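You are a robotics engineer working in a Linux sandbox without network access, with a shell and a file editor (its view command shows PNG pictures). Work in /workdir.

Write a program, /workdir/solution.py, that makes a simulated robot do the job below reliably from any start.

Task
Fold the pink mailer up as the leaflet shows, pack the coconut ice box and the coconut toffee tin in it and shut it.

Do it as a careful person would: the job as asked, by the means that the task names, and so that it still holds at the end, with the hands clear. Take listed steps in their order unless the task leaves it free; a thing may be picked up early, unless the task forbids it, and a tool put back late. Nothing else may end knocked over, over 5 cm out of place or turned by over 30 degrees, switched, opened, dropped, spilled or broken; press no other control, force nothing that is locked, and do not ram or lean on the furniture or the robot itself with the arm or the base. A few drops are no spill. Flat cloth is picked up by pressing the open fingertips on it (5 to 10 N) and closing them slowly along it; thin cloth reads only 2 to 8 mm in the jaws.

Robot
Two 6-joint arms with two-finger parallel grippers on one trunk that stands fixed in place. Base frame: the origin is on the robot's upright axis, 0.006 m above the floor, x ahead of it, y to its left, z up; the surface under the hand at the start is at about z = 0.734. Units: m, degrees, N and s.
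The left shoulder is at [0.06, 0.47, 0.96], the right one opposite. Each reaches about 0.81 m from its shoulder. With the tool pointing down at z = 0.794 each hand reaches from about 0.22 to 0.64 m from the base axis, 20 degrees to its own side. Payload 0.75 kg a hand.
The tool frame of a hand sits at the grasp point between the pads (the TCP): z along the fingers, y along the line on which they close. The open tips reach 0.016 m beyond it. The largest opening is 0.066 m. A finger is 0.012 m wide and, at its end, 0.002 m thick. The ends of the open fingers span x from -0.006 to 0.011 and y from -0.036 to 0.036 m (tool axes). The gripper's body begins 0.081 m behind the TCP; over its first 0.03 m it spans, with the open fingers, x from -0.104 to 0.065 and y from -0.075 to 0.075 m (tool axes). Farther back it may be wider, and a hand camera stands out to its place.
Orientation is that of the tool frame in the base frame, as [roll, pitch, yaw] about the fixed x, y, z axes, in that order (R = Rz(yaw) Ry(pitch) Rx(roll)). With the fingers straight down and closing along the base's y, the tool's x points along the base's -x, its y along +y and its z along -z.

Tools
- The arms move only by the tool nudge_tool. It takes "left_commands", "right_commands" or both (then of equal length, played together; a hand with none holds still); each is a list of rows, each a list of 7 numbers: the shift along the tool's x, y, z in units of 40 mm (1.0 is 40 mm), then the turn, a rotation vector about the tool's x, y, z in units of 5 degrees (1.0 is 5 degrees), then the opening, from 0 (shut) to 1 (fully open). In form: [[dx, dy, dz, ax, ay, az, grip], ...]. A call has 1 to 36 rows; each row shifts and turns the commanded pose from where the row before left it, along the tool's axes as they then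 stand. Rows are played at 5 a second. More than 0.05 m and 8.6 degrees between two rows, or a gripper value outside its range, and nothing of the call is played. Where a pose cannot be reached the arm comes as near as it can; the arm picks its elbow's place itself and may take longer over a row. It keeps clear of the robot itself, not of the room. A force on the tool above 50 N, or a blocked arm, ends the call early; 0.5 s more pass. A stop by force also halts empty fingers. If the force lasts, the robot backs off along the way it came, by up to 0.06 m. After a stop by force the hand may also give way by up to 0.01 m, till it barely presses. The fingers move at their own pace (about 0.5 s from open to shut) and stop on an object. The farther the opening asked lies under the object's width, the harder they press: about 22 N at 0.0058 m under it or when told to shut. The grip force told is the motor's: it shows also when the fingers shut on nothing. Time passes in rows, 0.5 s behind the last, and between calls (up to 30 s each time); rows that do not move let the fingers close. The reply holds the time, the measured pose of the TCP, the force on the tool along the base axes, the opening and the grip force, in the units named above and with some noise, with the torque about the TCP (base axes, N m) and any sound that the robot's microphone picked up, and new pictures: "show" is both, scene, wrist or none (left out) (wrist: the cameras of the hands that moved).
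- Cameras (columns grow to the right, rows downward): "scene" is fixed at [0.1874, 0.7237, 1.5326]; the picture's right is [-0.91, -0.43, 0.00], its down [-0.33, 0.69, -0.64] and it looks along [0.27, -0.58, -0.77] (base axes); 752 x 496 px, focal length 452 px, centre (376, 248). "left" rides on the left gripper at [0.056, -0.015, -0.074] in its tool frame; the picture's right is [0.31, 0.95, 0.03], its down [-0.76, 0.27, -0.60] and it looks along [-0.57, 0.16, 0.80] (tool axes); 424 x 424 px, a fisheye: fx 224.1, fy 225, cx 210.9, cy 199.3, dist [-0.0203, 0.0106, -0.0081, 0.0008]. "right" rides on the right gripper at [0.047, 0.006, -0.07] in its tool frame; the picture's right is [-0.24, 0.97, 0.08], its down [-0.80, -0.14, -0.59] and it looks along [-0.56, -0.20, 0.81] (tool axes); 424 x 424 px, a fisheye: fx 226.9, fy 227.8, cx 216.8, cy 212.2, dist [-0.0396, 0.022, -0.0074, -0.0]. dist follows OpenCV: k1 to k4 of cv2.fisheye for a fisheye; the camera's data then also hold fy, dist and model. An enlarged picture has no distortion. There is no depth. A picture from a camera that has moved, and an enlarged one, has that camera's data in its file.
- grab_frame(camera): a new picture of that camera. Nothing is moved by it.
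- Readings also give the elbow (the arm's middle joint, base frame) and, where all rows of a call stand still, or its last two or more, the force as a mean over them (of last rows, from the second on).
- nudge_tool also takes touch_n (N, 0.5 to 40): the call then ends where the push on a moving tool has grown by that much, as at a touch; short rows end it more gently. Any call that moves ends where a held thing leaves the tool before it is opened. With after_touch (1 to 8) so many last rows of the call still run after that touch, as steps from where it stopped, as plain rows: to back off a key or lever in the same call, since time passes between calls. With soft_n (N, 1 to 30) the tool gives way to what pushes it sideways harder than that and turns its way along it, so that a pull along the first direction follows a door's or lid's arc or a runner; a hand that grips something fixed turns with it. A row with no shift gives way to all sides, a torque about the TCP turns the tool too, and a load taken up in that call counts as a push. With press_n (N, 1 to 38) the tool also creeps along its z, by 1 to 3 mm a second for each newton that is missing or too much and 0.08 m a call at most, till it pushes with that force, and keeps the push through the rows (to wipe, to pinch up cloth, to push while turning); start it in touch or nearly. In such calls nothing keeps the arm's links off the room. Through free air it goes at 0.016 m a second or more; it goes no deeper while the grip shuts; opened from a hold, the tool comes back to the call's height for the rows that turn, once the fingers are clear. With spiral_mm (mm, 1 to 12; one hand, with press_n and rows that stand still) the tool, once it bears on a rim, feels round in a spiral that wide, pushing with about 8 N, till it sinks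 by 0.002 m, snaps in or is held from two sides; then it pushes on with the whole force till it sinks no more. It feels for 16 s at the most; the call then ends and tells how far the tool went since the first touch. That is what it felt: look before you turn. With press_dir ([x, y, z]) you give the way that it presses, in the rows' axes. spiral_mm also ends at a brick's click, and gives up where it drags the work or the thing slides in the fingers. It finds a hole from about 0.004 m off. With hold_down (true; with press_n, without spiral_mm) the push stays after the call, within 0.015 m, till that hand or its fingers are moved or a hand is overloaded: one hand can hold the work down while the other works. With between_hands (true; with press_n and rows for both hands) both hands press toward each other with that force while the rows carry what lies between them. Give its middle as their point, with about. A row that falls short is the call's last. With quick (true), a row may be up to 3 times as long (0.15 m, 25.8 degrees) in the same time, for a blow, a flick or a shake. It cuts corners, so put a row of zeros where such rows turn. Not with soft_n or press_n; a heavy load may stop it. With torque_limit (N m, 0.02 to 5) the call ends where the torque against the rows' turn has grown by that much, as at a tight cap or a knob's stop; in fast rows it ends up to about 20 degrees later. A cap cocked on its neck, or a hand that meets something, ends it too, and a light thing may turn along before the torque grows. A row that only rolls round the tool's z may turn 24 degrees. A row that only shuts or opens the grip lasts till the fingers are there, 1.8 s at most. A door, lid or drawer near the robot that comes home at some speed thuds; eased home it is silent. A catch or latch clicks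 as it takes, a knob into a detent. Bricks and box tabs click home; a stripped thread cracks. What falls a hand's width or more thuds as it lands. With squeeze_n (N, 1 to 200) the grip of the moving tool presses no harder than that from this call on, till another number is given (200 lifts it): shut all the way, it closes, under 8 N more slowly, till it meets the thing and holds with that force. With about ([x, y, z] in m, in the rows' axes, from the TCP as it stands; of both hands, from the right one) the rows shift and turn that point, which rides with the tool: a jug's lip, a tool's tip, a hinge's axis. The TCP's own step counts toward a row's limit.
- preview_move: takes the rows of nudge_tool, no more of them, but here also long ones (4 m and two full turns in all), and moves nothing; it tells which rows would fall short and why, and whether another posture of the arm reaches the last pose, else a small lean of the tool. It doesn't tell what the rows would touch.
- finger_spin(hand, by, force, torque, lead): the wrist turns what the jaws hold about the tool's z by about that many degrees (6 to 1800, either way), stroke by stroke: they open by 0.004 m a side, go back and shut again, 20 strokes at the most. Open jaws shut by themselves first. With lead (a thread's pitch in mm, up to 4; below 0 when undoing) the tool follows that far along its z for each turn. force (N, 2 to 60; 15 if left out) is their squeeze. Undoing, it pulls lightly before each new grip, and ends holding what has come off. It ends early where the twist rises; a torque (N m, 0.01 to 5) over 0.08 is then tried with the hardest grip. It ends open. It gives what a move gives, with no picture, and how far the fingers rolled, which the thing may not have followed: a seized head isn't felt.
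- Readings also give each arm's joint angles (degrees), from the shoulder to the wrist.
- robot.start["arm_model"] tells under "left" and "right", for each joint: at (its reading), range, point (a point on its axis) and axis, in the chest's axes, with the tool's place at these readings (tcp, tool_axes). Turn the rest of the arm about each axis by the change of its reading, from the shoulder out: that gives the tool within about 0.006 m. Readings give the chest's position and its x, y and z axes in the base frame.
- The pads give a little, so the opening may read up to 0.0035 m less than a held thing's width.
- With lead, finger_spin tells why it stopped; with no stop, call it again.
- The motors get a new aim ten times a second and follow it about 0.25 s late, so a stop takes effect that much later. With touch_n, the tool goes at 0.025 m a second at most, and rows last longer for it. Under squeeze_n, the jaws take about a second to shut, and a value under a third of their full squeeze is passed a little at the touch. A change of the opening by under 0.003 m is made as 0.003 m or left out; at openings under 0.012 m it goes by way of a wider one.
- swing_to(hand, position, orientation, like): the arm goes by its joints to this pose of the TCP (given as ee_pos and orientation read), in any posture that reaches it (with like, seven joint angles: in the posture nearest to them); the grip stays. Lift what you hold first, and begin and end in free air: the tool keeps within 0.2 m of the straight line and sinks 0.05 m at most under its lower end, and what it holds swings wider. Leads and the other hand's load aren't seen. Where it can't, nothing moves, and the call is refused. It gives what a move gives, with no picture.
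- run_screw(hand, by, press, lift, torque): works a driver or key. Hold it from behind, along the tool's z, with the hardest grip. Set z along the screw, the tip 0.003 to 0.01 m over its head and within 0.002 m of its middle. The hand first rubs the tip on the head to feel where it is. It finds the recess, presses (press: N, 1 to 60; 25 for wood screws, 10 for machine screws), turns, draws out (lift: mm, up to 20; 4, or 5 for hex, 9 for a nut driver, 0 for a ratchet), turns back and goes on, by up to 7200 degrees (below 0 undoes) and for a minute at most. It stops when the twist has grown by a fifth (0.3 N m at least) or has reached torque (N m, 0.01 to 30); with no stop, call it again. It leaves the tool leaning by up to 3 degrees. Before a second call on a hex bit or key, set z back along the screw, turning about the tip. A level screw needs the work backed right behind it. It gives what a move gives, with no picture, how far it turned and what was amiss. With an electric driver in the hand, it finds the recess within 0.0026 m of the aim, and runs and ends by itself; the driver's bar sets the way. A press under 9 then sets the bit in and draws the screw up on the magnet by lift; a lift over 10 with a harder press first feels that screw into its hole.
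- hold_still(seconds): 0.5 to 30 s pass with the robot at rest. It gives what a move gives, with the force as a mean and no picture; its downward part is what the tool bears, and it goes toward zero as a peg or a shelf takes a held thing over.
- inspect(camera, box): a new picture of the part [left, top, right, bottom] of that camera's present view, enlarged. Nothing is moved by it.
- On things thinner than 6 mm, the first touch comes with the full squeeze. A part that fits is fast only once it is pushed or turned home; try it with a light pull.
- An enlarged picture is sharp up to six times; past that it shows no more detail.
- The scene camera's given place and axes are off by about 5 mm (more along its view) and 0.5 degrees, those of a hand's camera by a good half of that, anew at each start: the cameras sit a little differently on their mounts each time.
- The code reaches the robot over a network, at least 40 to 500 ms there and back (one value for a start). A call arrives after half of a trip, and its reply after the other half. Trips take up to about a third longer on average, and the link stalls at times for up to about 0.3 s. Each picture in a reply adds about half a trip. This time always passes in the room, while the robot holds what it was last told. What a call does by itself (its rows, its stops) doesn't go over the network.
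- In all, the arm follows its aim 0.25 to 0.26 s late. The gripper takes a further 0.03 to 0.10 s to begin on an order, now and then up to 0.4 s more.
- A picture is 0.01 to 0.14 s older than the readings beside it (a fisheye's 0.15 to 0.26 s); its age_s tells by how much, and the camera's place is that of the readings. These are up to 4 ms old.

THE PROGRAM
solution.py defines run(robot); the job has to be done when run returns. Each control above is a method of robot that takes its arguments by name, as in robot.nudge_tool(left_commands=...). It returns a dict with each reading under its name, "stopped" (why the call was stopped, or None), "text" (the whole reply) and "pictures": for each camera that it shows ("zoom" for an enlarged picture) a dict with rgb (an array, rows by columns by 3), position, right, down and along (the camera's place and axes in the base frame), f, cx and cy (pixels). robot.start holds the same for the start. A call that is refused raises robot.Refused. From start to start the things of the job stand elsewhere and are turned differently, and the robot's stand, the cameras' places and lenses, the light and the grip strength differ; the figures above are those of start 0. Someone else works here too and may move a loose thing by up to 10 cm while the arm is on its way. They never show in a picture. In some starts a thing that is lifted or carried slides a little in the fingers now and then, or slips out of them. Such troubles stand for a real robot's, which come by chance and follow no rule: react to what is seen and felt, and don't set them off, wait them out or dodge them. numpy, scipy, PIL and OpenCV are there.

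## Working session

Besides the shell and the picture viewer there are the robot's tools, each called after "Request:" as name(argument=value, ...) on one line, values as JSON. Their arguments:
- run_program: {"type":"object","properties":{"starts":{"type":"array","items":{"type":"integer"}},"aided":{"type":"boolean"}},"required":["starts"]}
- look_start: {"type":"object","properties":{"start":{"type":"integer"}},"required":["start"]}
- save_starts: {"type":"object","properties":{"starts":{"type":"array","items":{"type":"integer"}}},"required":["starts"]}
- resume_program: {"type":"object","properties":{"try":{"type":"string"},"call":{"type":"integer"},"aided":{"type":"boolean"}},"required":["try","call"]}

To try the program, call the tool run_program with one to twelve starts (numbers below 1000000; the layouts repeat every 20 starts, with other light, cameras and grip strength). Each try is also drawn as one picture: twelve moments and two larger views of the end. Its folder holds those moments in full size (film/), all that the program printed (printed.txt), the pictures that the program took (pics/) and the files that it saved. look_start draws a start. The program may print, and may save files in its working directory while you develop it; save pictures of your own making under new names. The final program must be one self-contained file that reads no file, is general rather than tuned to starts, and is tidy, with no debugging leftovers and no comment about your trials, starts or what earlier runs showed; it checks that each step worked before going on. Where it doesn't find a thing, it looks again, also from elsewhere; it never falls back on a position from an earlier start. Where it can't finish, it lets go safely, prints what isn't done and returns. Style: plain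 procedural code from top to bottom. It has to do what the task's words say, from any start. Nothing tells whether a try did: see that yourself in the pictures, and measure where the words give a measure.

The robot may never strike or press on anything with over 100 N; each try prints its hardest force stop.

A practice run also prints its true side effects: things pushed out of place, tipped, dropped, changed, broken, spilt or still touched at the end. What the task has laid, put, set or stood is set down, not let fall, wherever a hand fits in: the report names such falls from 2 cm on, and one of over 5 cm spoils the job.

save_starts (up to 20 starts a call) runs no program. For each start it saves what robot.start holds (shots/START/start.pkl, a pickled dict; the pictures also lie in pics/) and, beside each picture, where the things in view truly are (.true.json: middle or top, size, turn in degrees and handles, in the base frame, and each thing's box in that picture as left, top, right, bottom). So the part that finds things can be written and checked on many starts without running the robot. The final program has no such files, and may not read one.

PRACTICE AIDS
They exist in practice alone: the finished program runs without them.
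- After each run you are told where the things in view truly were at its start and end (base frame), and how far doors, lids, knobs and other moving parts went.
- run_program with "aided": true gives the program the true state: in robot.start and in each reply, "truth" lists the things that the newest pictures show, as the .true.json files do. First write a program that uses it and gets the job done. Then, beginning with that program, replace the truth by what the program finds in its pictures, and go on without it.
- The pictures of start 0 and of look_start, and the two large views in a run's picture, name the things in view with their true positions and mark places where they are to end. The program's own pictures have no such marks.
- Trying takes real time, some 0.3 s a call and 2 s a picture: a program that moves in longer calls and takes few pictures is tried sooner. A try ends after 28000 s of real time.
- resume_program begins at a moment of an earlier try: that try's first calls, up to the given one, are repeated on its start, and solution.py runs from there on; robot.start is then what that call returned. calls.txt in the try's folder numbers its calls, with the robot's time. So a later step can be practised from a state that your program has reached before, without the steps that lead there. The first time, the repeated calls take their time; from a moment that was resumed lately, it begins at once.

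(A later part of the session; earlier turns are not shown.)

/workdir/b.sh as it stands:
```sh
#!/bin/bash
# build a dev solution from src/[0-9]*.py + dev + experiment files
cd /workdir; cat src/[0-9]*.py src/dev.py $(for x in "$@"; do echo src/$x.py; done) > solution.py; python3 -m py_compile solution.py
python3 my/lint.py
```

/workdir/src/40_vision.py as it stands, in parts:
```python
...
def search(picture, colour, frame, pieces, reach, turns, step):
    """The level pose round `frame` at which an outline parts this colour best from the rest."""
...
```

```bash
cd /workdir && grep -n '^STEP' runs/073*/log.txt | sed -n 6,9p; awk '/^STEP 10/{f=1} /^STEP 12/{f=0} f' runs/073*/log.txt | python3 -c "
import sys,re
for l in sys.stdin:
    l=re.sub(r' +',' ',l.strip())
    if l.startswith('T '):
        m=re.search(r'\(\[(.*?)\], (.*?), (.*?)\)',l);print('   T',l.split()[1],m and m.groups(),' '.join(re.findall(r'(?:front|back|R[OTI]|R[FB]E)=\S+',l)))
    else: print(re.sub(r'\.\d(?=[ \]])|\.(?=[ \]])','',re.sub(r'\[[^\[]*\]$','',l))[:130])
" | head -120
```

```text
67:STEP 10 at 304 fold the right walls
156:STEP 11 at 399 press the right walls home
164:STEP 12 at 407 fold the left walls
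213:STEP 13 at 462 press the left walls home
STEP 10 at 304 fold the right walls
LOOK 307 [386 134 4] moved [ 0 0 -0 ] off [0 1 0] 209 0.95 RT=-1 back=90 RO=1 RI=-0
309 624s raise_side l [-56 49 77] err [-0 -0 -0] F [ 4 -3 -4] w2 
310 626s raise_side r [ 0 -207 44] err [-1 -0 -0] F [-4 -3 0] w0 
311 628s raise_side l [-56 38 45 ] err [0 0 0] F [-3 4 2] w2 
311 628s raise_side r [ 0 -185 58] err [ 0 -1 -1] F [-5 -5 1] w0 
312 632s raise_side r [ -0 -85 113] err [ 1 -1 -1] F [-6 -7 -2] w0 
313 635s carry l [-63 -35 45 ] err [ 0 0 -0] F [-3 4 1] w2 
313 635s carry r [ -10 -160 113] err [0 0 0] F [ 5 5 -2] w0 
   T 314 ('0.384, 0.067, 0.74', '5.0', '0') front=89 back=88 RFE=96 RBE=94 RO=84 RT=5 RI=5
GLANCE 316 True before [-0 -2 -1] after [ 1 0 -0] moved 
317 641s bend_side r [ 3 -58 61] err [-0 2 2] F [0 1 4] w65 
   T 318 ('0.385, 0.067, 0.74', '5.0', '0') front=89 back=88 RFE=96 RBE=94 RO=89 RT=76 RI=13
319 646s roll_side r [ -1 -71 16 ] err [ 4 0 10 ] F [ -7 -10 10] w36 
   T 320 ('0.384, 0.067, 0.74', '5.0', '0') front=89 back=88 RFE=94 RBE=93 RO=90 RT=99 RI=54
   T 322 ('0.384, 0.067, 0.74', '5.0', '0') front=89 back=88 RFE=94 RBE=93 RO=90 RT=99 RI=56
323 655s roll_side r [ -0 -82 21] err [1 2 3] F [-1 1 -1] w17 
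   T 324 ('0.385, 0.067, 0.741', '6.0', '1') front=89 back=88 RFE=90 RBE=90 RO=90 RT=69 RI=111
325 658s roll_side r [ -1 -71 16 ] err [ 2 -0 1] F [-4 -8 4] w37 
   T 326 ('0.384, 0.067, 0.74', '5.0', '0') front=89 back=88 RFE=93 RBE=93 RO=90 RT=75 RI=84
327 660s roll_side r [ -0 -82 17] err [ 1 -0 1] F [-1 2 -1] w13 
   T 328 ('0.385, 0.067, 0.74', '5.0', '0') front=89 back=88 RFE=90 RBE=90 RO=90 RT=69 RI=111
329 663s catch_tabs r [ -0 -80 22 ] err [1 0 1] F [ 3 7 -3] w14 
   T 330 ('0.383, 0.065, 0.74', '5.0', '0') front=89 back=88 RFE=90 RBE=90 RO=90 RT=69 RI=110
331 666s catch_tabs r [ -0 -87 15 ] err [3 0 8] F [-10 -21 12] w19 
   T 332 ('0.384, 0.065, 0.741', '5.0', '1') front=89 back=88 RFE=90 RBE=90 RO=90 RT=79 RI=101
! 333 
334 670s catch_tabs l [-58 35 45 ] err [-1 -1 -1] F [-2 2 0] w2 
   T 335 ('0.381, 0.063, 0.74', '3.0', '0') front=90 back=88 RFE=90 RBE=90 RO=90 RT=80 RI=99
337 674s catch_tabs r [ -0 -80 36 ] err [ 0 -0 -0] F [ 3 6 -3] w13 
   T 338 ('0.381, 0.064, 0.74', '3.0', '0') front=90 back=88 RFE=90 RBE=90 RO=90 RT=80 RI=99
339 676s catch_tabs r [ -0 -85 29] err [ 3 -0 9] F [ -9 -17 11] w15 
   T 340 ('0.383, 0.063, 0.742', '3.0', '1') front=90 back=88 RFE=90 RBE=90 RO=90 RT=85 RI=96
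341 680s catch_tabs r [ -0 -80 24 ] err [ 1 -0 3 ] F [ 3 6 -3] w13 
   T 342 ('0.382, 0.064, 0.741', '4.0', '1') front=90 back=88 RFE=90 RBE=90 RO=90 RT=84 RI=95
343 683s catch_tabs r [ -0 -87 17] err [ 2 0 10] F [-10 -21 11] w17 
   T 344 ('0.384, 0.063, 0.742', '3.0', '1') front=90 back=88 RFE=90 RBE=90 RO=90 RT=88 RI=92
! 345 
346 686s catch_tabs l [-58 35 45 ] err [ 0 -3 1] F [ 2 -1 -1] w2 
   T 347 ('0.382, 0.061, 0.742', '3.0', '1') front=90 back=88 RFE=90 RBE=90 RO=90 RT=87 RI=93
348 688s catch_tabs r [ -0 -80 22 ] err [ 1 -1 -0] F [ 3 5 -3] w16 
   T 349 ('0.383, 0.061, 0.742', '4.0', '1') front=90 back=88 RFE=90 RBE=90 RO=90 RT=87 RI=93
350 690s catch_tabs r [ -0 -87 15 ] err [ 2 -1 10] F [-13 -25 12] w18 
   T 351 ('0.384, 0.062, 0.743', '4.0', '2') front=90 back=89 RFE=90 RBE=90 RO=90 RT=90 RI=90
! 352 
353 694s catch_tabs l [-58 35 45 ] err [ 0 -1 0] F [ 0 1 -1] w2 
   T 354 ('0.383, 0.061, 0.743', '2.0', '2') front=90 back=89 RFE=90 RBE=90 RO=90 RT=88 RI=91
356 698s catch_tabs r [ -0 -80 36 ] err [ 0 -1 -1] F [ 3 5 -4] w13 
   T 357 ('0.383, 0.062, 0.743', '3.0', '2') front=90 back=89 RFE=90 RBE=90 RO=90 RT=88 RI=91
358 701s catch_tabs r [ -0 -85 29] err [ 3 -1 7] F [ -9 -20 10] w15 
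   T 359 ('0.384, 0.062, 0.744', '4.0', '3') front=90 back=89 RFE=90 RBE=90 RO=90 RT=92 RI=88
360 705s catch_tabs r [ -0 -80 24 ] err [ 1 -0 4] F [3 5 0] w13 
   T 361 ('0.384, 0.063, 0.744', '5.0', '2') front=90 back=89 RFE=90 RBE=90 RO=90 RT=91 RI=89
362 708s catch_tabs r [ -0 -87 17] err [2 0 9] F [-10 -22 12] w18 
   T 363 ('0.386, 0.065, 0.743', '4.0', '2') front=89 back=89 RFE=90 RBE=90 RO=90 RT=94 RI=86
! 364 
365 711s catch_tabs l [-58 35 45 ] err [-0 -1 0] F [-1 2 -1] w2 
   T 366 ('0.382, 0.063, 0.742', '3.0', '1') front=90 back=89 RFE=90 RBE=90 RO=90 RT=92 RI=88
367 713s catch_tabs r [ -0 -80 22 ] err [ 0 -0 0] F [ 4 7 -3] w16 
369 715s catch_tabs r [ -0 -87 15 ] err [ 2 0 10] F [-11 -23 12] w17 
   T 370 ('0.383, 0.063, 0.744', '3.0', '3') front=90 back=89 RFE=90 RBE=90 RO=90 RT=94 RI=86
371 720s catch_tabs r [ -0 -80 36 ] err [ 0 -2 -2] F [ 4 6 -5] w11 
   T 372 ('0.383, 0.062, 0.743', '3.0', '2') front=90 back=89 RFE=90 RBE=90 RO=90 RT=92 RI=88
373 722s catch_tabs r [ -0 -85 29] err [ 3 -1 7] F [-10 -24 10] w15 
   T 374 ('0.385, 0.062, 0.745', '4.0', '4') front=90 back=89 RFE=90 RBE=90 RO=90 RT=94 RI=86
375 726s catch_tabs r [ -0 -80 24 ] err [ 1 -0 3] F [ 3 5 -2] w14 
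   T 376 ('0.384, 0.063, 0.744', '5.0', '2') front=90 back=89 RFE=90 RBE=90 RO=90 RT=92 RI=88
377 729s catch_tabs r [ -0 -87 17] err [ 3 1 10 ] F [-11 -21 10] w17 
   T 378 ('0.387, 0.065, 0.744', '4.0', '3') front=90 back=89 RFE=90 RBE=90 RO=90 RT=94 RI=86
! 379 
380 733s catch_tabs l [-58 35 45 ] err [-0 -2 1 ] F [1 1 0] w2 
   T 381 ('0.382, 0.061, 0.743', '3.0', '2') front=90 back=89 RFE=90 RBE=90 RO=90 RT=91 RI=88
382 734s catch_tabs r [ -0 -80 22 ] err [ 0 -1 0] F [ 1 4 -3] w15 
   T 383 ('0.382, 0.061, 0.743', '4.0', '2') front=90 back=89 RFE=90 RBE=90 RO=90 RT=91 RI=88
384 737s catch_tabs r [ -0 -87 15 ] err [ 2 0 10] F [-10 -22 12] w16 
   T 385 ('0.386, 0.063, 0.744', '2.0', '3') front=90 back=89 RFE=90 RBE=90 RO=90 RT=94 RI=86
386 741s catch_tabs r [ -0 -80 36 ] err [ 0 -2 -2] F [ 3 5 -4] w12 
   T 387 ('0.383, 0.061, 0.744', '4.0', '3') front=90 back=89 RFE=90 RBE=90 RO=90 RT=92 RI=88
388 744s catch_tabs r [ -0 -85 29] err [ 2 -3 7] F [-11 -23 9] w15 
   T 389 ('0.384, 0.059, 0.746', '4.0', '4') front=90 back=89 RFE=90 RBE=90 RO=90 RT=94 RI=86
390 748s catch_tabs r [ -0 -80 24 ] err [ 2 -0 5] F [2 3 1] w13 
   T 391 ('0.384, 0.062, 0.744', '5.0', '2') front=89 back=89 RFE=90 RBE=90 RO=90 RT=93 RI=86
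392 751s catch_tabs r [ -0 -87 17] err [ 3 0 10] F [-11 -23 11] w18 
   T 393 ('0.386, 0.064, 0.744', '4.0', '2') front=89 back=89 RFE=90 RBE=90 RO=90 RT=94 RI=86
394 754s catch_tabs r [-25 -77 100] err [0 0 2] F [ 2 4 -2] w34 
   T 395 ('0.382, 0.062, 0.742', '4.0', '1') front=89 back=89 RFE=90 RBE=90 RO=90 RT=93 RI=86
397 758s go_and_open r [ -60 -135 180] err [0 0 0] F [3 4 0] w65 
   T 399 ('0.382, 0.062, 0.742', '4.0', '1') front=89 back=89 RFE=90 RO=90 RT=93 RI=86
LOOK 399 [386 59 3] moved [-0 -3 -0] off [2 1 0] 166 0 RT=85 back=87 RO=88 RI=95
STEP 11 at 399 press the right walls home
400 763s seat_side r [ -0 -78 77] err [-0 -1 0] F [-3 -6 0] w0 
401 765s seat_side r [ 0 -78 67] err [ 0 -0 1] F [0 2 5] w0 
402 767s seat_side r [-13 -97 26] err [11 17 40 ] F [ 1 5 26] w0 
403 770s seat_side r [ -30 -178 127] err [0 0 1] F [3 6 0] w0 
405 773s go_and_open r [ -60 -135 180] err [ 0 -0 1 ] F [ 2 2 -1] w66 
   T 407 ('0.382, 0.063, 0.742', '3.0', '1') front=89 back=89 RFE=90 RO=90 RT=93 RI=86
LOOK 407 [386 60 2] moved [-0 0 -0] off [2 1 0] 162 0.89 back=87 RO=88
```

```bash
cd /workdir && grep ' ! ' runs/073*/log.txt | cut -c1-200; ./b.sh
```

```text
   ! 221 ['stopped in row 23 (left hand): the held thing left the tool; the commanded pose is now the measured one']
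   ! 333 ['stopped in row 7 (right hand): the held thing left the tool; the commanded pose is now the measured one']
   ! 345 ['stopped in row 5 (right hand): the held thing left the tool; the commanded pose is now the measured one']
   ! 352 ['stopped in row 6 (right hand): the held thing left the tool; the commanded pose is now the measured one']
   ! 364 ['stopped in row 6 (right hand): the held thing left the tool; the commanded pose is now the measured one']
   ! 379 ['stopped in row 5 (right hand): the held thing left the tool; the commanded pose is now the measured one']
   ! 444 ['stopped in row 15 (left hand): the held thing left the tool; the commanded pose is now the measured one']
   ! 455 ['heard: click, click']
```

Request:
run_program(starts=[62,65,67,69,70,71,72,73], aided=true)

```text
start 62: the program ran to its end; ended at 963 s after 544 calls; force stops 0; side effects: none; picture: runs/074_start62/film.png
truly, at the start (base frame, m): pink mailer middle [0.4, 0.257, 0.747], turned -47.0 degrees; coconut ice box middle [0.564, 0.02, 0.759], turned 59.0 degrees; pink mailer inside top [0.403, 0.259, 0.748], turned -47.0 degrees; coconut toffee tin middle [0.608, -0.065, 0.76], turned -32.0 degrees; pink mailer left back ear middle [0.392, 0.393, 0.747], turned to 0.0 degrees (shut 90.0, open 0.0); pink mailer back wall middle [0.465, 0.317, 0.747], turned to -0.0 degrees (shut 90.0, open 0.0); pink mailer left outer wall middle [0.322, 0.341, 0.747], turned to -0.0 degrees (shut 90.0, open 0.0); pink mailer left wall top middle [0.298, 0.366, 0.747], turned to 0.0 degrees (shut 90.0, open 0.0); pink mailer left lid wing middle [0.463, 0.446, 0.747], turned to 0.0 degrees (shut 90.0, open 0.0); pink mailer lid middle [0.528, 0.376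, 0.747], turned to -0.0 degrees (shut 90.0, open 0.0); pink mailer left inner wall middle [0.275, 0.391, 0.747], turned to 0.0 degrees (shut 90.0, open 0.0); pink mailer left front ear middle [0.265, 0.274, 0.747], turned to -0.0 degrees (shut 90.0, open 0.0); pink mailer right back ear middle [0.535, 0.239, 0.747], turned to 0.0 degrees (shut 90.0, open 0.0); pink mailer front wall middle [0.336, 0.197, 0.747], turned to 0.0 degrees (shut 90.0, open 0.0); pink mailer right outer wall middle [0.479, 0.173, 0.747], turned to -0.0 degrees (shut 90.0, open 0.0); pink mailer right lid wing middle [0.593, 0.306, 0.747], turned to 0.0 degrees (shut 90.0, open 0.0)
truly, at the end (base frame, m): pink mailer middle [0.391, 0.085, 0.747], turned -85.0 degrees; coconut ice box middle [0.389, 0.123, 0.758], turned 13.0 degrees; pink mailer inside top [0.395, 0.085, 0.748], turned -85.0 degrees; coconut toffee tin middle [0.395, 0.057, 0.758], turned -67.0 degrees; pink mailer left wall top middle [0.384, 0.164, 0.81], turned to 86.9 degrees (shut 90.0, open 0.0); pink mailer left outer wall middle [0.383, 0.168, 0.779], turned to 89.6 degrees (shut 90.0, open 0.0); pink mailer left lid wing middle [0.386, 0.157, 0.784], turned to 89.1 degrees (shut 90.0, open 0.0); pink mailer left inner wall middle [0.384, 0.161, 0.779], turned to 92.5 degrees (shut 90.0, open 0.0)
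truly, parts that move: pink mailer left back ear turns from 90 (shut) to 0 (open) degrees: 0 at the start, -40.3 to 163.7 on the way, 89.5 at the end; pink mailer back wall turns from 90 (shut) to 0 (open) degrees: -0 at the start, -0.2 to 150.8 on the way, 91.1 at the end; pink mailer left outer wall turns from 90 (shut) to 0 (open) degrees: -0 at the start, -0 to 90.4 on the way, 89.6 at the end; pink mailer left wall top turns from 90 (shut) to 0 (open) degrees: 0 at the start, 0 to 99.1 on the way, 86.9 at the end; pink mailer left lid wing turns from 90 (shut) to 0 (open) degrees: 0 at the start, 0 to 158.3 on the way, 89.1 at the end; pink mailer lid turns from 90 (shut) to 0 (open) degrees: -0 at the start, -2.1 to 91.3 on the way, 91.3 at the end; pink mailer left inner wall turns from 90 (shut) to 0 (open) degrees: 0 at the start, 0 to 110.7 on the way, 92.5 at the end; pink mailer left front ear turns from 90 (shut) to 0 (open) degrees: -0 at the start, -40.2 to 159.8 on the way, 89.5 at the end
The mailer is folded, packed and shut.

start 65: the program ran to its end; ended at 1007 s after 556 calls; force stops 0; side effects: none; picture: runs/074_start65/film.png
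truly, at the start (base frame, m): pink mailer middle [0.321, 0.121, 0.733], turned -90.0 degrees; coconut ice box middle [0.491, -0.234, 0.745], turned 20.0 degrees; pink mailer inside top [0.325, 0.121, 0.735], turned -90.0 degrees; coconut toffee tin middle [0.456, -0.139, 0.745], turned -170.0 degrees; pink mailer back wall middle [0.409, 0.121, 0.733], turned to -0.0 degrees (shut 90.0, open 0.0); pink mailer front wall middle [0.233, 0.122, 0.733], turned to 0.0 degrees (shut 90.0, open 0.0); pink mailer right outer wall middle [0.32, 0.006, 0.733], turned to -0.0 degrees (shut 90.0, open 0.0); pink mailer left outer wall middle [0.321, 0.236, 0.733], turned to -0.0 degrees (shut 90.0, open 0.0); pink mailer right back ear middle [0.407, 0.016, 0.733], turned to 0.0 degrees (shut 90.0, open 0.0); pink mailer left back ear middle [0.408, 0.226, 0.733], turned to 0.0 degrees (shut 90.0, open 0.0); pink mailer right front ear middle [0.233, 0.017, 0.733], turned to -0.0 degrees (shut 90.0, open 0.0); pink mailer right wall top middle [0.32, -0.029, 0.733], turned to 0.0 degrees (shut 90.0, open 0.0); pink mailer left front ear middle [0.235, 0.227, 0.733], turned to -0.0 degrees (shut 90.0, open 0.0); pink mailer left wall top middle [0.321, 0.271, 0.733], turned to 0.0 degrees (shut 90.0, open 0.0); pink mailer lid middle [0.495, 0.12, 0.733], turned to -0.0 degrees (shut 90.0, open 0.0); pink mailer right inner wall middle [0.32, -0.063, 0.733], turned to 0.0 degrees (shut 90.0, open 0.0)
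truly, at the end (base frame, m): pink mailer middle [0.387, 0.084, 0.733], turned -84.0 degrees; coconut ice box middle [0.389, 0.117, 0.744], turned -171.0 degrees; pink mailer inside top [0.391, 0.084, 0.735], turned -84.0 degrees; coconut toffee tin middle [0.389, 0.05, 0.744], turned 101.0 degrees; pink mailer left wall top middle [0.378, 0.163, 0.796], turned to 89.1 degrees (shut 90.0, open 0.0); pink mailer left outer wall middle [0.378, 0.167, 0.765], turned to 89.6 degrees (shut 90.0, open 0.0); pink mailer left lid wing middle [0.38, 0.155, 0.771], turned to 91.2 degrees (shut 90.0, open 0.0); pink mailer left inner wall middle [0.378, 0.159, 0.765], turned to 90.3 degrees (shut 90.0, open 0.0)
truly, parts that move: pink mailer back wall turns from 90 (shut) to 0 (open) degrees: -0 at the start, -0.2 to 150.3 on the way, 91.1 at the end; pink mailer front wall turns from 90 (shut) to 0 (open) degrees: 0 at the start, 0 to 150.4 on the way, 89.3 at the end; pink mailer right outer wall turns from 90 (shut) to 0 (open) degrees: -0 at the start, -7.8 to 90.5 on the way, 89.6 at the end; pink mailer left outer wall turns from 90 (shut) to 0 (open) degrees: -0 at the start, -0 to 90.4 on the way, 89.6 at the end; pink mailer right back ear turns from 90 (shut) to 0 (open) degrees: 0 at the start, -37.4 to 157.5 on the way, 89.5 at the end; pink mailer left back ear turns from 90 (shut) to 0 (open) degrees: 0 at the start, -40.7 to 159.5 on the way, 89.5 at the end; pink mailer right front ear turns from 90 (shut) to 0 (open) degrees: -0 at the start, -36.5 to 162.6 on the way, 89.5 at the end; pink mailer right wall top turns from 90 (shut) to 0 (open) degrees: 0 at the start, -0.1 to 99 on the way, 90.7 at the end
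The mailer is folded, packed and shut.

start 67: the program ran to its end; ended at 971 s after 562 calls; force stops 0; side effects: none; picture: runs/074_start67/film.png
truly, at the start (base frame, m): pink mailer middle [0.362, 0.169, 0.746], turned -92.0 degrees; coconut ice box middle [0.444, -0.171, 0.757], turned -141.0 degrees; pink mailer inside top [0.366, 0.168, 0.747], turned -92.0 degrees; coconut toffee tin middle [0.485, -0.241, 0.757], turned -122.0 degrees; pink mailer right inner wall middle [0.355, -0.015, 0.746], turned to 0.0 degrees (shut 90.0, open 0.0); pink mailer right wall top middle [0.356, 0.019, 0.746], turned to 0.0 degrees (shut 90.0, open 0.0); pink mailer back wall middle [0.45, 0.165, 0.746], turned to -0.0 degrees (shut 90.0, open 0.0); pink mailer right outer wall middle [0.358, 0.054, 0.746], turned to -0.0 degrees (shut 90.0, open 0.0); pink mailer left outer wall middle [0.367, 0.283, 0.746], turned to -0.0 degrees (shut 90.0, open 0.0); pink mailer front wall middle [0.275, 0.172, 0.746], turned to 0.0 degrees (shut 90.0, open 0.0); pink mailer left back ear middle [0.453, 0.27, 0.746], turned to 0.0 degrees (shut 90.0, open 0.0); black sweets tray middle [0.449, -0.218, 0.75], turned 27.0 degrees; pink mailer right front ear middle [0.271, 0.067, 0.746], turned to -0.0 degrees (shut 90.0, open 0.0); pink mailer left wall top middle [0.368, 0.318, 0.746], turned to 0.0 degrees (shut 90.0, open 0.0); pink mailer left front ear middle [0.28, 0.277, 0.746], turned to -0.0 degrees (shut 90.0, open 0.0); pink mailer right back ear middle [0.445, 0.06, 0.746], turned to 0.0 degrees (shut 90.0, open 0.0)
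truly, at the end (base frame, m): pink mailer middle [0.393, 0.078, 0.746], turned -85.0 degrees; coconut ice box middle [0.395, 0.11, 0.756], turned 9.0 degrees; pink mailer inside top [0.397, 0.079, 0.747], turned -85.0 degrees; coconut toffee tin middle [0.399, 0.047, 0.756], turned -96.0 degrees; pink mailer left wall top middle [0.386, 0.158, 0.809], turned to 91.8 degrees (shut 90.0, open 0.0); pink mailer left outer wall middle [0.386, 0.162, 0.777], turned to 89.6 degrees (shut 90.0, open 0.0); pink mailer left lid wing middle [0.388, 0.15, 0.783], turned to 89.4 degrees (shut 90.0, open 0.0); pink mailer left inner wall middle [0.386, 0.154, 0.778], turned to 87.5 degrees (shut 90.0, open 0.0); black sweets tray middle [0.449, -0.218, 0.75], turned 27.0 degrees
truly, parts that move: pink mailer right inner wall turns from 90 (shut) to 0 (open) degrees: 0 at the start, 0 to 110.3 on the way, 87.5 at the end; pink mailer right wall top turns from 90 (shut) to 0 (open) degrees: 0 at the start, -0.2 to 98.9 on the way, 91.9 at the end; pink mailer back wall turns from 90 (shut) to 0 (open) degrees: -0 at the start, -0.2 to 149.5 on the way, 91.1 at the end; pink mailer right outer wall turns from 90 (shut) to 0 (open) degrees: -0 at the start, -6.6 to 90.5 on the way, 89.6 at the end; pink mailer left outer wall turns from 90 (shut) to 0 (open) degrees: -0 at the start, -0 to 90.4 on the way, 89.6 at the end; pink mailer front wall turns from 90 (shut) to 0 (open) degrees: 0 at the start, 0 to 150.3 on the way, 89.2 at the end; pink mailer left back ear turns from 90 (shut) to 0 (open) degrees: 0 at the start, -39.3 to 160.5 on the way, 89.5 at the end; pink mailer right front ear turns from 90 (shut) to 0 (open) degrees: -0 at the start, -35.8 to 163.8 on the way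, 89.5 at the end
The mailer is folded, packed and shut.

start 69: the program ran to its end; ended at 972 s after 556 calls; force stops 0; side effects: none; picture: runs/074_start69/film.png
truly, at the start (base frame, m): pink mailer middle [0.362, 0.153, 0.746], turned -83.0 degrees; coconut ice box middle [0.469, -0.195, 0.758], turned -132.0 degrees; pink mailer inside top [0.366, 0.153, 0.747], turned -83.0 degrees; coconut toffee tin middle [0.411, -0.145, 0.758], turned -154.0 degrees; black sweets tray middle [0.441, -0.159, 0.75], turned -154.0 degrees; pink mailer right inner wall middle [0.384, -0.03, 0.746], turned to 0.0 degrees (shut 90.0, open 0.0); pink mailer left outer wall middle [0.349, 0.267, 0.746], turned to -0.0 degrees (shut 90.0, open 0.0); pink mailer left back ear middle [0.436, 0.267, 0.746], turned to 0.0 degrees (shut 90.0, open 0.0); pink mailer left wall top middle [0.345, 0.301, 0.746], turned to 0.0 degrees (shut 90.0, open 0.0); pink mailer back wall middle [0.45, 0.163, 0.746], turned to -0.0 degrees (shut 90.0, open 0.0); pink mailer right wall top middle [0.38, 0.004, 0.746], turned to 0.0 degrees (shut 90.0, open 0.0); pink mailer left front ear middle [0.264, 0.247, 0.746], turned to -0.0 degrees (shut 90.0, open 0.0); pink mailer front wall middle [0.275, 0.142, 0.746], turned to 0.0 degrees (shut 90.0, open 0.0); pink mailer left inner wall middle [0.341, 0.335, 0.746], turned to 0.0 degrees (shut 90.0, open 0.0); pink mailer right front ear middle [0.289, 0.038, 0.746], turned to -0.0 degrees (shut 90.0, open 0.0); pink mailer right outer wall middle [0.376, 0.038, 0.746], turned to -0.0 degrees (shut 90.0, open 0.0)
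truly, at the end (base frame, m): pink mailer middle [0.395, 0.082, 0.746], turned -85.0 degrees; coconut ice box middle [0.395, 0.116, 0.758], turned 9.0 degrees; pink mailer inside top [0.399, 0.082, 0.747], turned -85.0 degrees; coconut toffee tin middle [0.397, 0.053, 0.757], turned 112.0 degrees; pink mailer left wall top middle [0.388, 0.162, 0.809], turned to 87.3 degrees (shut 90.0, open 0.0); pink mailer left outer wall middle [0.388, 0.165, 0.778], turned to 89.6 degrees (shut 90.0, open 0.0); pink mailer left lid wing middle [0.39, 0.153, 0.783], turned to 91.6 degrees (shut 90.0, open 0.0); pink mailer left inner wall middle [0.389, 0.158, 0.778], turned to 92.1 degrees (shut 90.0, open 0.0)
truly, parts that move: pink mailer right inner wall turns from 90 (shut) to 0 (open) degrees: 0 at the start, 0 to 110.6 on the way, 89.4 at the end; pink mailer left outer wall turns from 90 (shut) to 0 (open) degrees: -0 at the start, -0 to 90.4 on the way, 89.6 at the end; pink mailer left back ear turns from 90 (shut) to 0 (open) degrees: 0 at the start, -36.4 to 155.8 on the way, 89.5 at the end; pink mailer left wall top turns from 90 (shut) to 0 (open) degrees: 0 at the start, 0 to 99.1 on the way, 87.3 at the end; pink mailer back wall turns from 90 (shut) to 0 (open) degrees: -0 at the start, -0.2 to 146.9 on the way, 91.1 at the end; pink mailer right wall top turns from 90 (shut) to 0 (open) degrees: 0 at the start, -0.1 to 92.6 on the way, 90 at the end; pink mailer left front ear turns from 90 (shut) to 0 (open) degrees: -0 at the start, -37.1 to 162.9 on the way, 89.5 at the end; pink mailer front wall turns from 90 (shut) to 0 (open) degrees: 0 at the start, 0 to 146.7 on the way, 89.3 at the end
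The mailer is folded, packed and shut.

start 70: the program ran to its end; ended at 1187 s after 543 calls; force stops 0; side effects: none; picture: runs/074_start70/film.png
truly, at the start (base frame, m): pink mailer middle [0.334, 0.07, 0.745], turned -112.0 degrees; coconut ice box middle [0.259, -0.34, 0.758], turned -92.0 degrees; pink mailer inside top [0.338, 0.068, 0.747], turned -112.0 degrees; coconut toffee tin middle [0.336, -0.372, 0.758], turned 118.0 degrees; pink mailer back wall middle [0.416, 0.037, 0.745], turned to -0.0 degrees (shut 90.0, open 0.0); pink mailer right outer wall middle [0.291, -0.037, 0.745], turned to -0.0 degrees (shut 90.0, open 0.0); pink mailer right back ear middle [0.375, -0.06, 0.745], turned to 0.0 degrees (shut 90.0, open 0.0); black sweets tray middle [0.304, -0.346, 0.75], turned 64.0 degrees; pink mailer right wall top middle [0.278, -0.069, 0.745], turned to 0.0 degrees (shut 90.0, open 0.0); pink mailer front wall middle [0.253, 0.102, 0.745], turned to 0.0 degrees (shut 90.0, open 0.0); pink mailer right front ear middle [0.215, 0.005, 0.745], turned to -0.0 degrees (shut 90.0, open 0.0); pink mailer right inner wall middle [0.266, -0.101, 0.745], turned to 0.0 degrees (shut 90.0, open 0.0); pink mailer lid middle [0.496, 0.005, 0.745], turned to -0.0 degrees (shut 90.0, open 0.0); pink mailer right lid wing middle [0.461, -0.084, 0.745], turned to 0.0 degrees (shut 90.0, open 0.0); pink mailer left back ear middle [0.454, 0.135, 0.745], turned to 0.0 degrees (shut 90.0, open 0.0); pink mailer left outer wall middle [0.377, 0.176, 0.745], turned to -0.0 degrees (shut 90.0, open 0.0)
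truly, at the end (base frame, m): pink mailer middle [0.395, 0.086, 0.745], turned -85.0 degrees; coconut ice box middle [0.394, 0.116, 0.757], turned 9.0 degrees; pink mailer inside top [0.399, 0.086, 0.747], turned -85.0 degrees; coconut toffee tin middle [0.397, 0.056, 0.757], turned 50.0 degrees; black sweets tray middle [0.304, -0.346, 0.75], turned 65.0 degrees; pink mailer left wall top middle [0.387, 0.166, 0.808], turned to 92.7 degrees (shut 90.0, open 0.0); pink mailer left outer wall middle [0.387, 0.169, 0.777], turned to 89.6 degrees (shut 90.0, open 0.0); pink mailer left lid wing middle [0.389, 0.158, 0.783], turned to 89.4 degrees (shut 90.0, open 0.0); pink mailer left inner wall middle [0.388, 0.162, 0.777], turned to 86.6 degrees (shut 90.0, open 0.0)
truly, parts that move: pink mailer back wall turns from 90 (shut) to 0 (open) degrees: -0 at the start, -0.2 to 144.8 on the way, 91 at the end; pink mailer right outer wall turns from 90 (shut) to 0 (open) degrees: -0 at the start, -4.2 to 90.4 on the way, 89.6 at the end; pink mailer right back ear turns from 90 (shut) to 0 (open) degrees: 0 at the start, -19 to 154.8 on the way, 89.5 at the end; pink mailer right wall top turns from 90 (shut) to 0 (open) degrees: 0 at the start, -0.1 to 99 on the way, 91.2 at the end; pink mailer front wall turns from 90 (shut) to 0 (open) degrees: 0 at the start, 0 to 145.7 on the way, 89.3 at the end; pink mailer right front ear turns from 90 (shut) to 0 (open) degrees: -0 at the start, -20.5 to 161 on the way, 89.5 at the end; pink mailer right inner wall turns from 90 (shut) to 0 (open) degrees: 0 at the start, -0.1 to 113 on the way, 88.2 at the end; pink mailer lid turns from 90 (shut) to 0 (open) degrees: -0 at the start, -1.1 to 91.4 on the way, 91.2 at the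 end
The mailer is folded, packed and shut.

start 71: the program ran to its end; ended at 977 s after 572 calls; force stops 0; side effects: none; picture: runs/074_start71/film.png
truly, at the start (base frame, m): pink mailer middle [0.398, 0.296, 0.748], turned -49.0 degrees; coconut ice box middle [0.517, -0.139, 0.76], turned 135.0 degrees; pink mailer inside top [0.401, 0.298, 0.749], turned -49.0 degrees; coconut toffee tin middle [0.466, -0.18, 0.759], turned -48.0 degrees; pink mailer back wall middle [0.464, 0.353, 0.748], turned to -0.0 degrees (shut 90.0, open 0.0); pink mailer left back ear middle [0.394, 0.432, 0.748], turned to 0.0 degrees (shut 90.0, open 0.0); pink mailer left outer wall middle [0.322, 0.382, 0.748], turned to -0.0 degrees (shut 90.0, open 0.0); pink mailer left wall top middle [0.299, 0.409, 0.748], turned to 0.0 degrees (shut 90.0, open 0.0); pink mailer front wall middle [0.332, 0.238, 0.748], turned to 0.0 degrees (shut 90.0, open 0.0); pink mailer left front ear middle [0.263, 0.318, 0.748], turned to -0.0 degrees (shut 90.0, open 0.0); pink mailer lid middle [0.529, 0.41, 0.748], turned to -0.0 degrees (shut 90.0, open 0.0); pink mailer left lid wing middle [0.467, 0.482, 0.748], turned to 0.0 degrees (shut 90.0, open 0.0); pink mailer left inner wall middle [0.277, 0.435, 0.748], turned to 0.0 degrees (shut 90.0, open 0.0); pink mailer right back ear middle [0.532, 0.273, 0.748], turned to 0.0 degrees (shut 90.0, open 0.0); pink mailer right outer wall middle [0.473, 0.209, 0.748], turned to -0.0 degrees (shut 90.0, open 0.0); pink mailer right front ear middle [0.401, 0.16, 0.748], turned to -0.0 degrees (shut 90.0, open 0.0)
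truly, at the end (base frame, m): pink mailer middle [0.4, 0.083, 0.748], turned -85.0 degrees; coconut ice box middle [0.402, 0.115, 0.759], turned 8.0 degrees; pink mailer inside top [0.404, 0.083, 0.749], turned -85.0 degrees; coconut toffee tin middle [0.405, 0.052, 0.758], turned -139.0 degrees; pink mailer left wall top middle [0.393, 0.162, 0.811], turned to 88.6 degrees (shut 90.0, open 0.0); pink mailer left outer wall middle [0.392, 0.166, 0.779], turned to 89.6 degrees (shut 90.0, open 0.0); pink mailer left lid wing middle [0.394, 0.155, 0.785], turned to 89.1 degrees (shut 90.0, open 0.0)
truly, parts that move: pink mailer back wall turns from 90 (shut) to 0 (open) degrees: -0 at the start, -0.2 to 145.8 on the way, 91 at the end; pink mailer left back ear turns from 90 (shut) to 0 (open) degrees: 0 at the start, -34.6 to 156.7 on the way, 89.5 at the end; pink mailer left outer wall turns from 90 (shut) to 0 (open) degrees: -0 at the start, -0 to 90.4 on the way, 89.6 at the end; pink mailer left wall top turns from 90 (shut) to 0 (open) degrees: 0 at the start, -0.1 to 99.1 on the way, 88.6 at the end; pink mailer front wall turns from 90 (shut) to 0 (open) degrees: 0 at the start, 0 to 145.1 on the way, 89.3 at the end; pink mailer left front ear turns from 90 (shut) to 0 (open) degrees: -0 at the start, -36.7 to 163.2 on the way, 89.5 at the end; pink mailer lid turns from 90 (shut) to 0 (open) degrees: -0 at the start, -1.5 to 91.4 on the way, 91.3 at the end; pink mailer left lid wing turns from 90 (shut) to 0 (open) degrees: 0 at the start, 0 to 156.8 on the way, 89.1 at the end
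The mailer is folded, packed and shut.

start 72: the program ran to its end; ended at 1004 s after 548 calls; force stops 0; side effects: none; picture: runs/074_start72/film.png
truly, at the start (base frame, m): pink mailer middle [0.295, 0.15, 0.738], turned -97.0 degrees; coconut ice box middle [0.333, -0.259, 0.75], turned -68.0 degrees; pink mailer inside top [0.299, 0.149, 0.739], turned -97.0 degrees; coconut toffee tin middle [0.302, -0.165, 0.75], turned -114.0 degrees; black sweets tray middle [0.31, -0.231, 0.742], turned -174.0 degrees; pink mailer right inner wall middle [0.271, -0.033, 0.738], turned to 0.0 degrees (shut 90.0, open 0.0); pink mailer right back ear middle [0.368, 0.034, 0.738], turned to 0.0 degrees (shut 90.0, open 0.0); pink mailer right lid wing middle [0.456, 0.033, 0.738], turned to 0.0 degrees (shut 90.0, open 0.0); pink mailer right wall top middle [0.276, 0.001, 0.738], turned to 0.0 degrees (shut 90.0, open 0.0); pink mailer right outer wall middle [0.28, 0.036, 0.738], turned to -0.0 degrees (shut 90.0, open 0.0); pink mailer back wall middle [0.383, 0.138, 0.738], turned to -0.0 degrees (shut 90.0, open 0.0); pink mailer front wall middle [0.208, 0.161, 0.738], turned to 0.0 degrees (shut 90.0, open 0.0); pink mailer left back ear middle [0.395, 0.243, 0.738], turned to 0.0 degrees (shut 90.0, open 0.0); pink mailer left outer wall middle [0.31, 0.264, 0.738], turned to -0.0 degrees (shut 90.0, open 0.0); pink mailer lid middle [0.468, 0.127, 0.738], turned to -0.0 degrees (shut 90.0, open 0.0); pink mailer right front ear middle [0.196, 0.057, 0.738], turned to -0.0 degrees (shut 90.0, open 0.0)
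truly, at the end (base frame, m): pink mailer middle [0.392, 0.085, 0.738], turned -85.0 degrees; coconut ice box middle [0.392, 0.117, 0.749], turned 9.0 degrees; pink mailer inside top [0.396, 0.085, 0.739], turned -85.0 degrees; coconut toffee tin middle [0.397, 0.054, 0.749], turned -59.0 degrees; pink mailer left wall top middle [0.386, 0.165, 0.8], turned to 92.8 degrees (shut 90.0, open 0.0); black sweets tray middle [0.31, -0.231, 0.742], turned -174.0 degrees; pink mailer left outer wall middle [0.385, 0.168, 0.769], turned to 89.6 degrees (shut 90.0, open 0.0); pink mailer left lid wing middle [0.387, 0.157, 0.775], turned to 89.0 degrees (shut 90.0, open 0.0); pink mailer left inner wall middle [0.386, 0.161, 0.769], turned to 86.5 degrees (shut 90.0, open 0.0)
truly, parts that move: pink mailer right inner wall turns from 90 (shut) to 0 (open) degrees: 0 at the start, -0.2 to 111.5 on the way, 86.6 at the end; pink mailer right back ear turns from 90 (shut) to 0 (open) degrees: 0 at the start, -18.7 to 153.9 on the way, 89.5 at the end; pink mailer right lid wing turns from 90 (shut) to 0 (open) degrees: 0 at the start, -11.2 to 147 on the way, 89 at the end; pink mailer right wall top turns from 90 (shut) to 0 (open) degrees: 0 at the start, 0 to 98.8 on the way, 92.8 at the end; pink mailer right outer wall turns from 90 (shut) to 0 (open) degrees: -0 at the start, -6.3 to 90.5 on the way, 89.6 at the end; pink mailer back wall turns from 90 (shut) to 0 (open) degrees: -0 at the start, -0.2 to 144.4 on the way, 91.1 at the end; pink mailer front wall turns from 90 (shut) to 0 (open) degrees: 0 at the start, 0 to 145.7 on the way, 89.3 at the end; pink mailer left back ear turns from 90 (shut) to 0 (open) degrees: 0 at the start, -35.3 to 155.9 on the way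, 89.5 at the end
The mailer is folded, packed and shut.

start 73: the program ran to its end; ended at 985 s after 560 calls; force stops 0; side effects: none; picture: runs/074_start73/film.png
truly, at the start (base frame, m): pink mailer middle [0.324, 0.075, 0.747], turned -85.0 degrees; coconut ice box middle [0.447, -0.259, 0.759], turned 95.0 degrees; pink mailer inside top [0.328, 0.075, 0.749], turned -85.0 degrees; coconut toffee tin middle [0.512, -0.321, 0.759], turned -165.0 degrees; pink mailer back wall middle [0.412, 0.082, 0.747], turned to -0.0 degrees (shut 90.0, open 0.0); pink mailer front wall middle [0.237, 0.067, 0.747], turned to 0.0 degrees (shut 90.0, open 0.0); pink mailer right outer wall middle [0.334, -0.04, 0.747], turned to -0.0 degrees (shut 90.0, open 0.0); pink mailer left outer wall middle [0.314, 0.189, 0.747], turned to -0.0 degrees (shut 90.0, open 0.0); pink mailer right back ear middle [0.42, -0.022, 0.747], turned to 0.0 degrees (shut 90.0, open 0.0); pink mailer left back ear middle [0.401, 0.187, 0.747], turned to 0.0 degrees (shut 90.0, open 0.0); pink mailer right front ear middle [0.247, -0.038, 0.747], turned to -0.0 degrees (shut 90.0, open 0.0); pink mailer right wall top middle [0.337, -0.075, 0.747], turned to 0.0 degrees (shut 90.0, open 0.0); pink mailer left front ear middle [0.228, 0.171, 0.747], turned to -0.0 degrees (shut 90.0, open 0.0); pink mailer lid middle [0.498, 0.09, 0.747], turned to -0.0 degrees (shut 90.0, open 0.0); pink mailer left wall top middle [0.311, 0.224, 0.747], turned to 0.0 degrees (shut 90.0, open 0.0); pink mailer right lid wing middle [0.507, -0.005, 0.747], turned to 0.0 degrees (shut 90.0, open 0.0)
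truly, at the end (base frame, m): pink mailer middle [0.391, 0.08, 0.747], turned -85.0 degrees; coconut ice box middle [0.393, 0.116, 0.758], turned 9.0 degrees; pink mailer inside top [0.395, 0.081, 0.749], turned -85.0 degrees; coconut toffee tin middle [0.394, 0.052, 0.758], turned -138.0 degrees; black sweets tray middle [0.48, -0.284, 0.752], turned 53.0 degrees; pink mailer left wall top middle [0.384, 0.16, 0.811], turned to 87.7 degrees (shut 90.0, open 0.0); pink mailer left outer wall middle [0.384, 0.164, 0.779], turned to 89.6 degrees (shut 90.0, open 0.0); pink mailer left lid wing middle [0.386, 0.152, 0.785], turned to 91.3 degrees (shut 90.0, open 0.0); pink mailer left inner wall middle [0.385, 0.157, 0.78], turned to 91.6 degrees (shut 90.0, open 0.0)
truly, parts that move: pink mailer back wall turns from 90 (shut) to 0 (open) degrees: -0 at the start, -0.2 to 147.9 on the way, 91.1 at the end; pink mailer front wall turns from 90 (shut) to 0 (open) degrees: 0 at the start, 0 to 148.1 on the way, 89.3 at the end; pink mailer right outer wall turns from 90 (shut) to 0 (open) degrees: -0 at the start, -5.2 to 90.4 on the way, 89.6 at the end; pink mailer left outer wall turns from 90 (shut) to 0 (open) degrees: -0 at the start, -0 to 90.4 on the way, 89.6 at the end; pink mailer right back ear turns from 90 (shut) to 0 (open) degrees: 0 at the start, -27.8 to 156.7 on the way, 89.5 at the end; pink mailer left back ear turns from 90 (shut) to 0 (open) degrees: 0 at the start, -36.9 to 155.3 on the way, 89.5 at the end; pink mailer right front ear turns from 90 (shut) to 0 (open) degrees: -0 at the start, -27.8 to 161.8 on the way, 89.5 at the end; pink mailer right wall top turns from 90 (shut) to 0 (open) degrees: 0 at the start, 0 to 98.5 on the way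, 91.2 at the end
The mailer is folded, packed and shut.
```

```bash
cd /workdir; mkdir -p old/src_074; cp src/*.py old/src_074; ./S 074; ./C 074
```

```text
== 074_start62 ['0.95'] {} roll 6 looks 46 0 ice 1.8 35.7 7 tin 0.5 -29.2  
== 074_start65 ['0.89'] {} roll 8 looks 46 0 ice 6.8 28.1 3 tin -2. -34.2  
== 074_start67 ['0.83'] {} roll 5 looks 46 0 ice 6.8 31. 4 tin 2.6 -33.3  
== 074_start69 ['0.75'] {} roll 4 looks 50 6 ice 4.8 29.7 4 tin 0.5 -31.1  
== 074_start70 ['0.63'] {} roll 4 looks 46 0 ice 6.1 30.2 4 tin -0.3 -30.5  
== 074_start71 ['0.65'] {'lift_ear': 4} roll 4 looks 48 0 ice 6.6 29.3 3 tin 1. -34.9  
== 074_start72 ['0.72'] {} roll 4 looks 46 0 ice 4.2 32.6 5 tin 1.3 -31.1  
== 074_start73 ['0.77'] {'shift_blank': 3} roll 4 looks 48 1 ice 4.9 30.7 4 tin 0.5 -29.6  
074_start62 cyc2 click1 T['81'] | seat click0 | cyc1 click1 T['82'] | seat click0
074_start65 cyc2 click1 T['83'] | seat click0 | cyc1 click1 T['87'] | seat click0
074_start67 cyc3 click1 T['85'] | seat click0 | cyc2 click1 T['90'] | seat click0
074_start69 cyc2 click1 T['81'] | seat click0 | cyc1 click1 T['81'] | seat click0
074_start70 cyc1 click1 T['88'] | seat click0 | cyc1 click1 T['93'] | seat click0
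074_start71 cyc3 click1 T['80'] | seat click0 | cyc1 click1 T['80'] | seat click0
074_start72 cyc2 click1 T['93'] | seat click0 | cyc2 click1 T['93'] | seat click0
074_start73 cyc2 click1 T['84'] | seat click0 | cyc1 click1 T['83'] | seat click0
```

View /workdir/runs/074_start73/film.png

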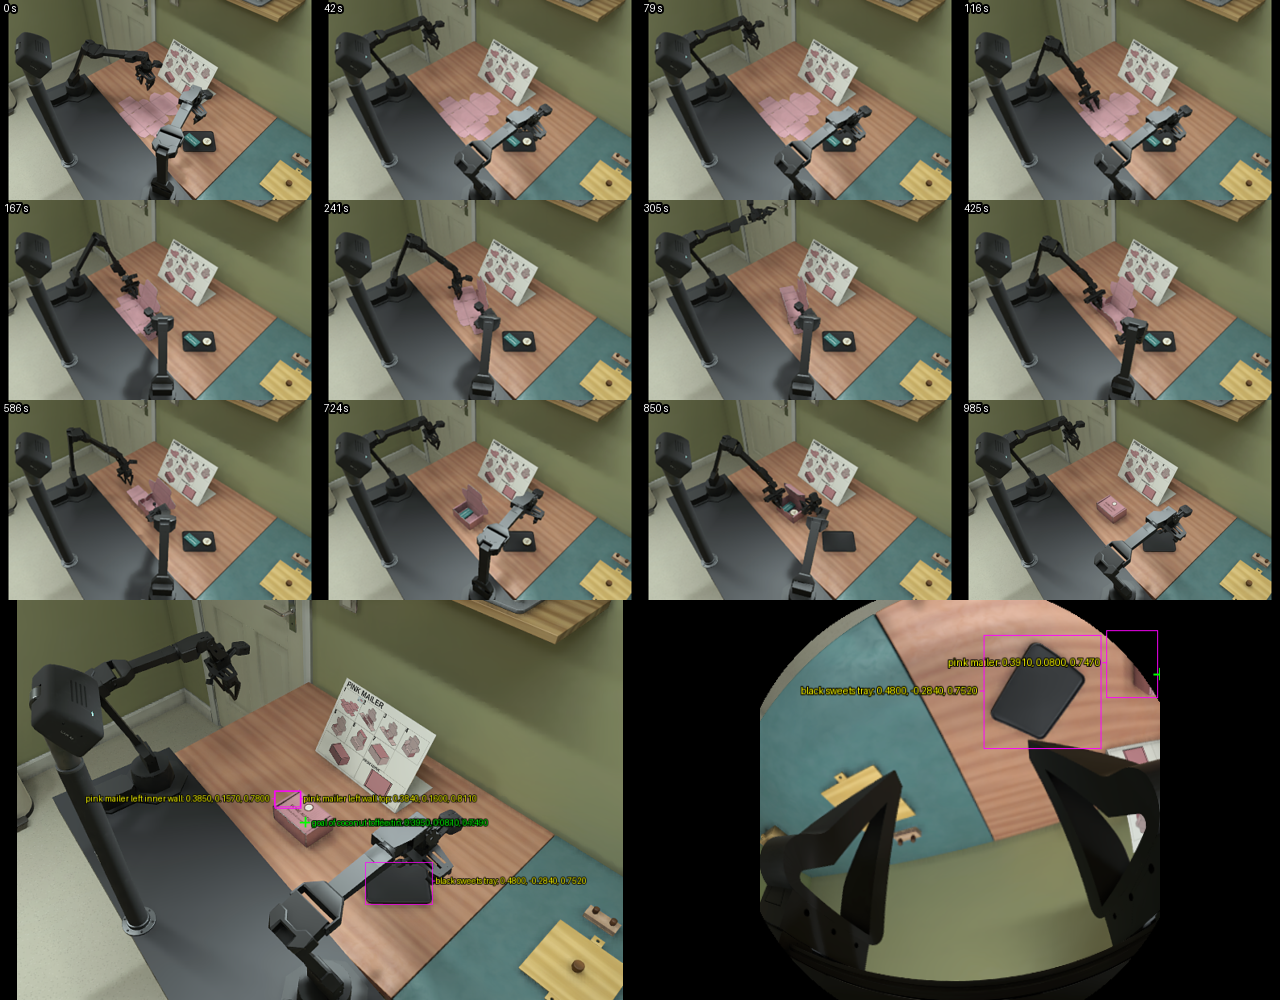

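```bash
cd /workdir; ls runs | head -8; ls runs/001*/pics | head -20; ls runs/002*/pics | head
```

```text
002_start6
003_start18
004_start18
005_start18
005_start19
006_start18
007_start18
008_start18
000_left.json
000_left.png
000_right.json
000_right.png
000_scene.json
000_scene.png
001_zoom.json
001_zoom.png
002_zoom.json
002_zoom.pngls: cannot access 'runs/001*/pics': No such file or directory
```

```bash
cd /workdir; python3 - <<'E'
import glob,cv2,numpy as np,json
ims=[]
for d in sorted(glob.glob('runs/074*')+glob.glob('runs/070*'))[:16]:
    f=sorted(glob.glob(d+'/film/*'))[-1];im=cv2.imread(f)
    w=(im.min(2)>150).astype(np.uint8);w=cv2.morphologyEx(w,cv2.MORPH_CLOSE,np.ones((9,9)))
    ims.append(im)
print(ims[0].shape)
E
for f in runs/002_start6/pics/00[12]_zoom.png; do python3 -c "import cv2;print(cv2.imread('$f').shape)"; done
```

```text
(400, 640, 3)
(496, 752, 3)
(496, 752, 3)
```

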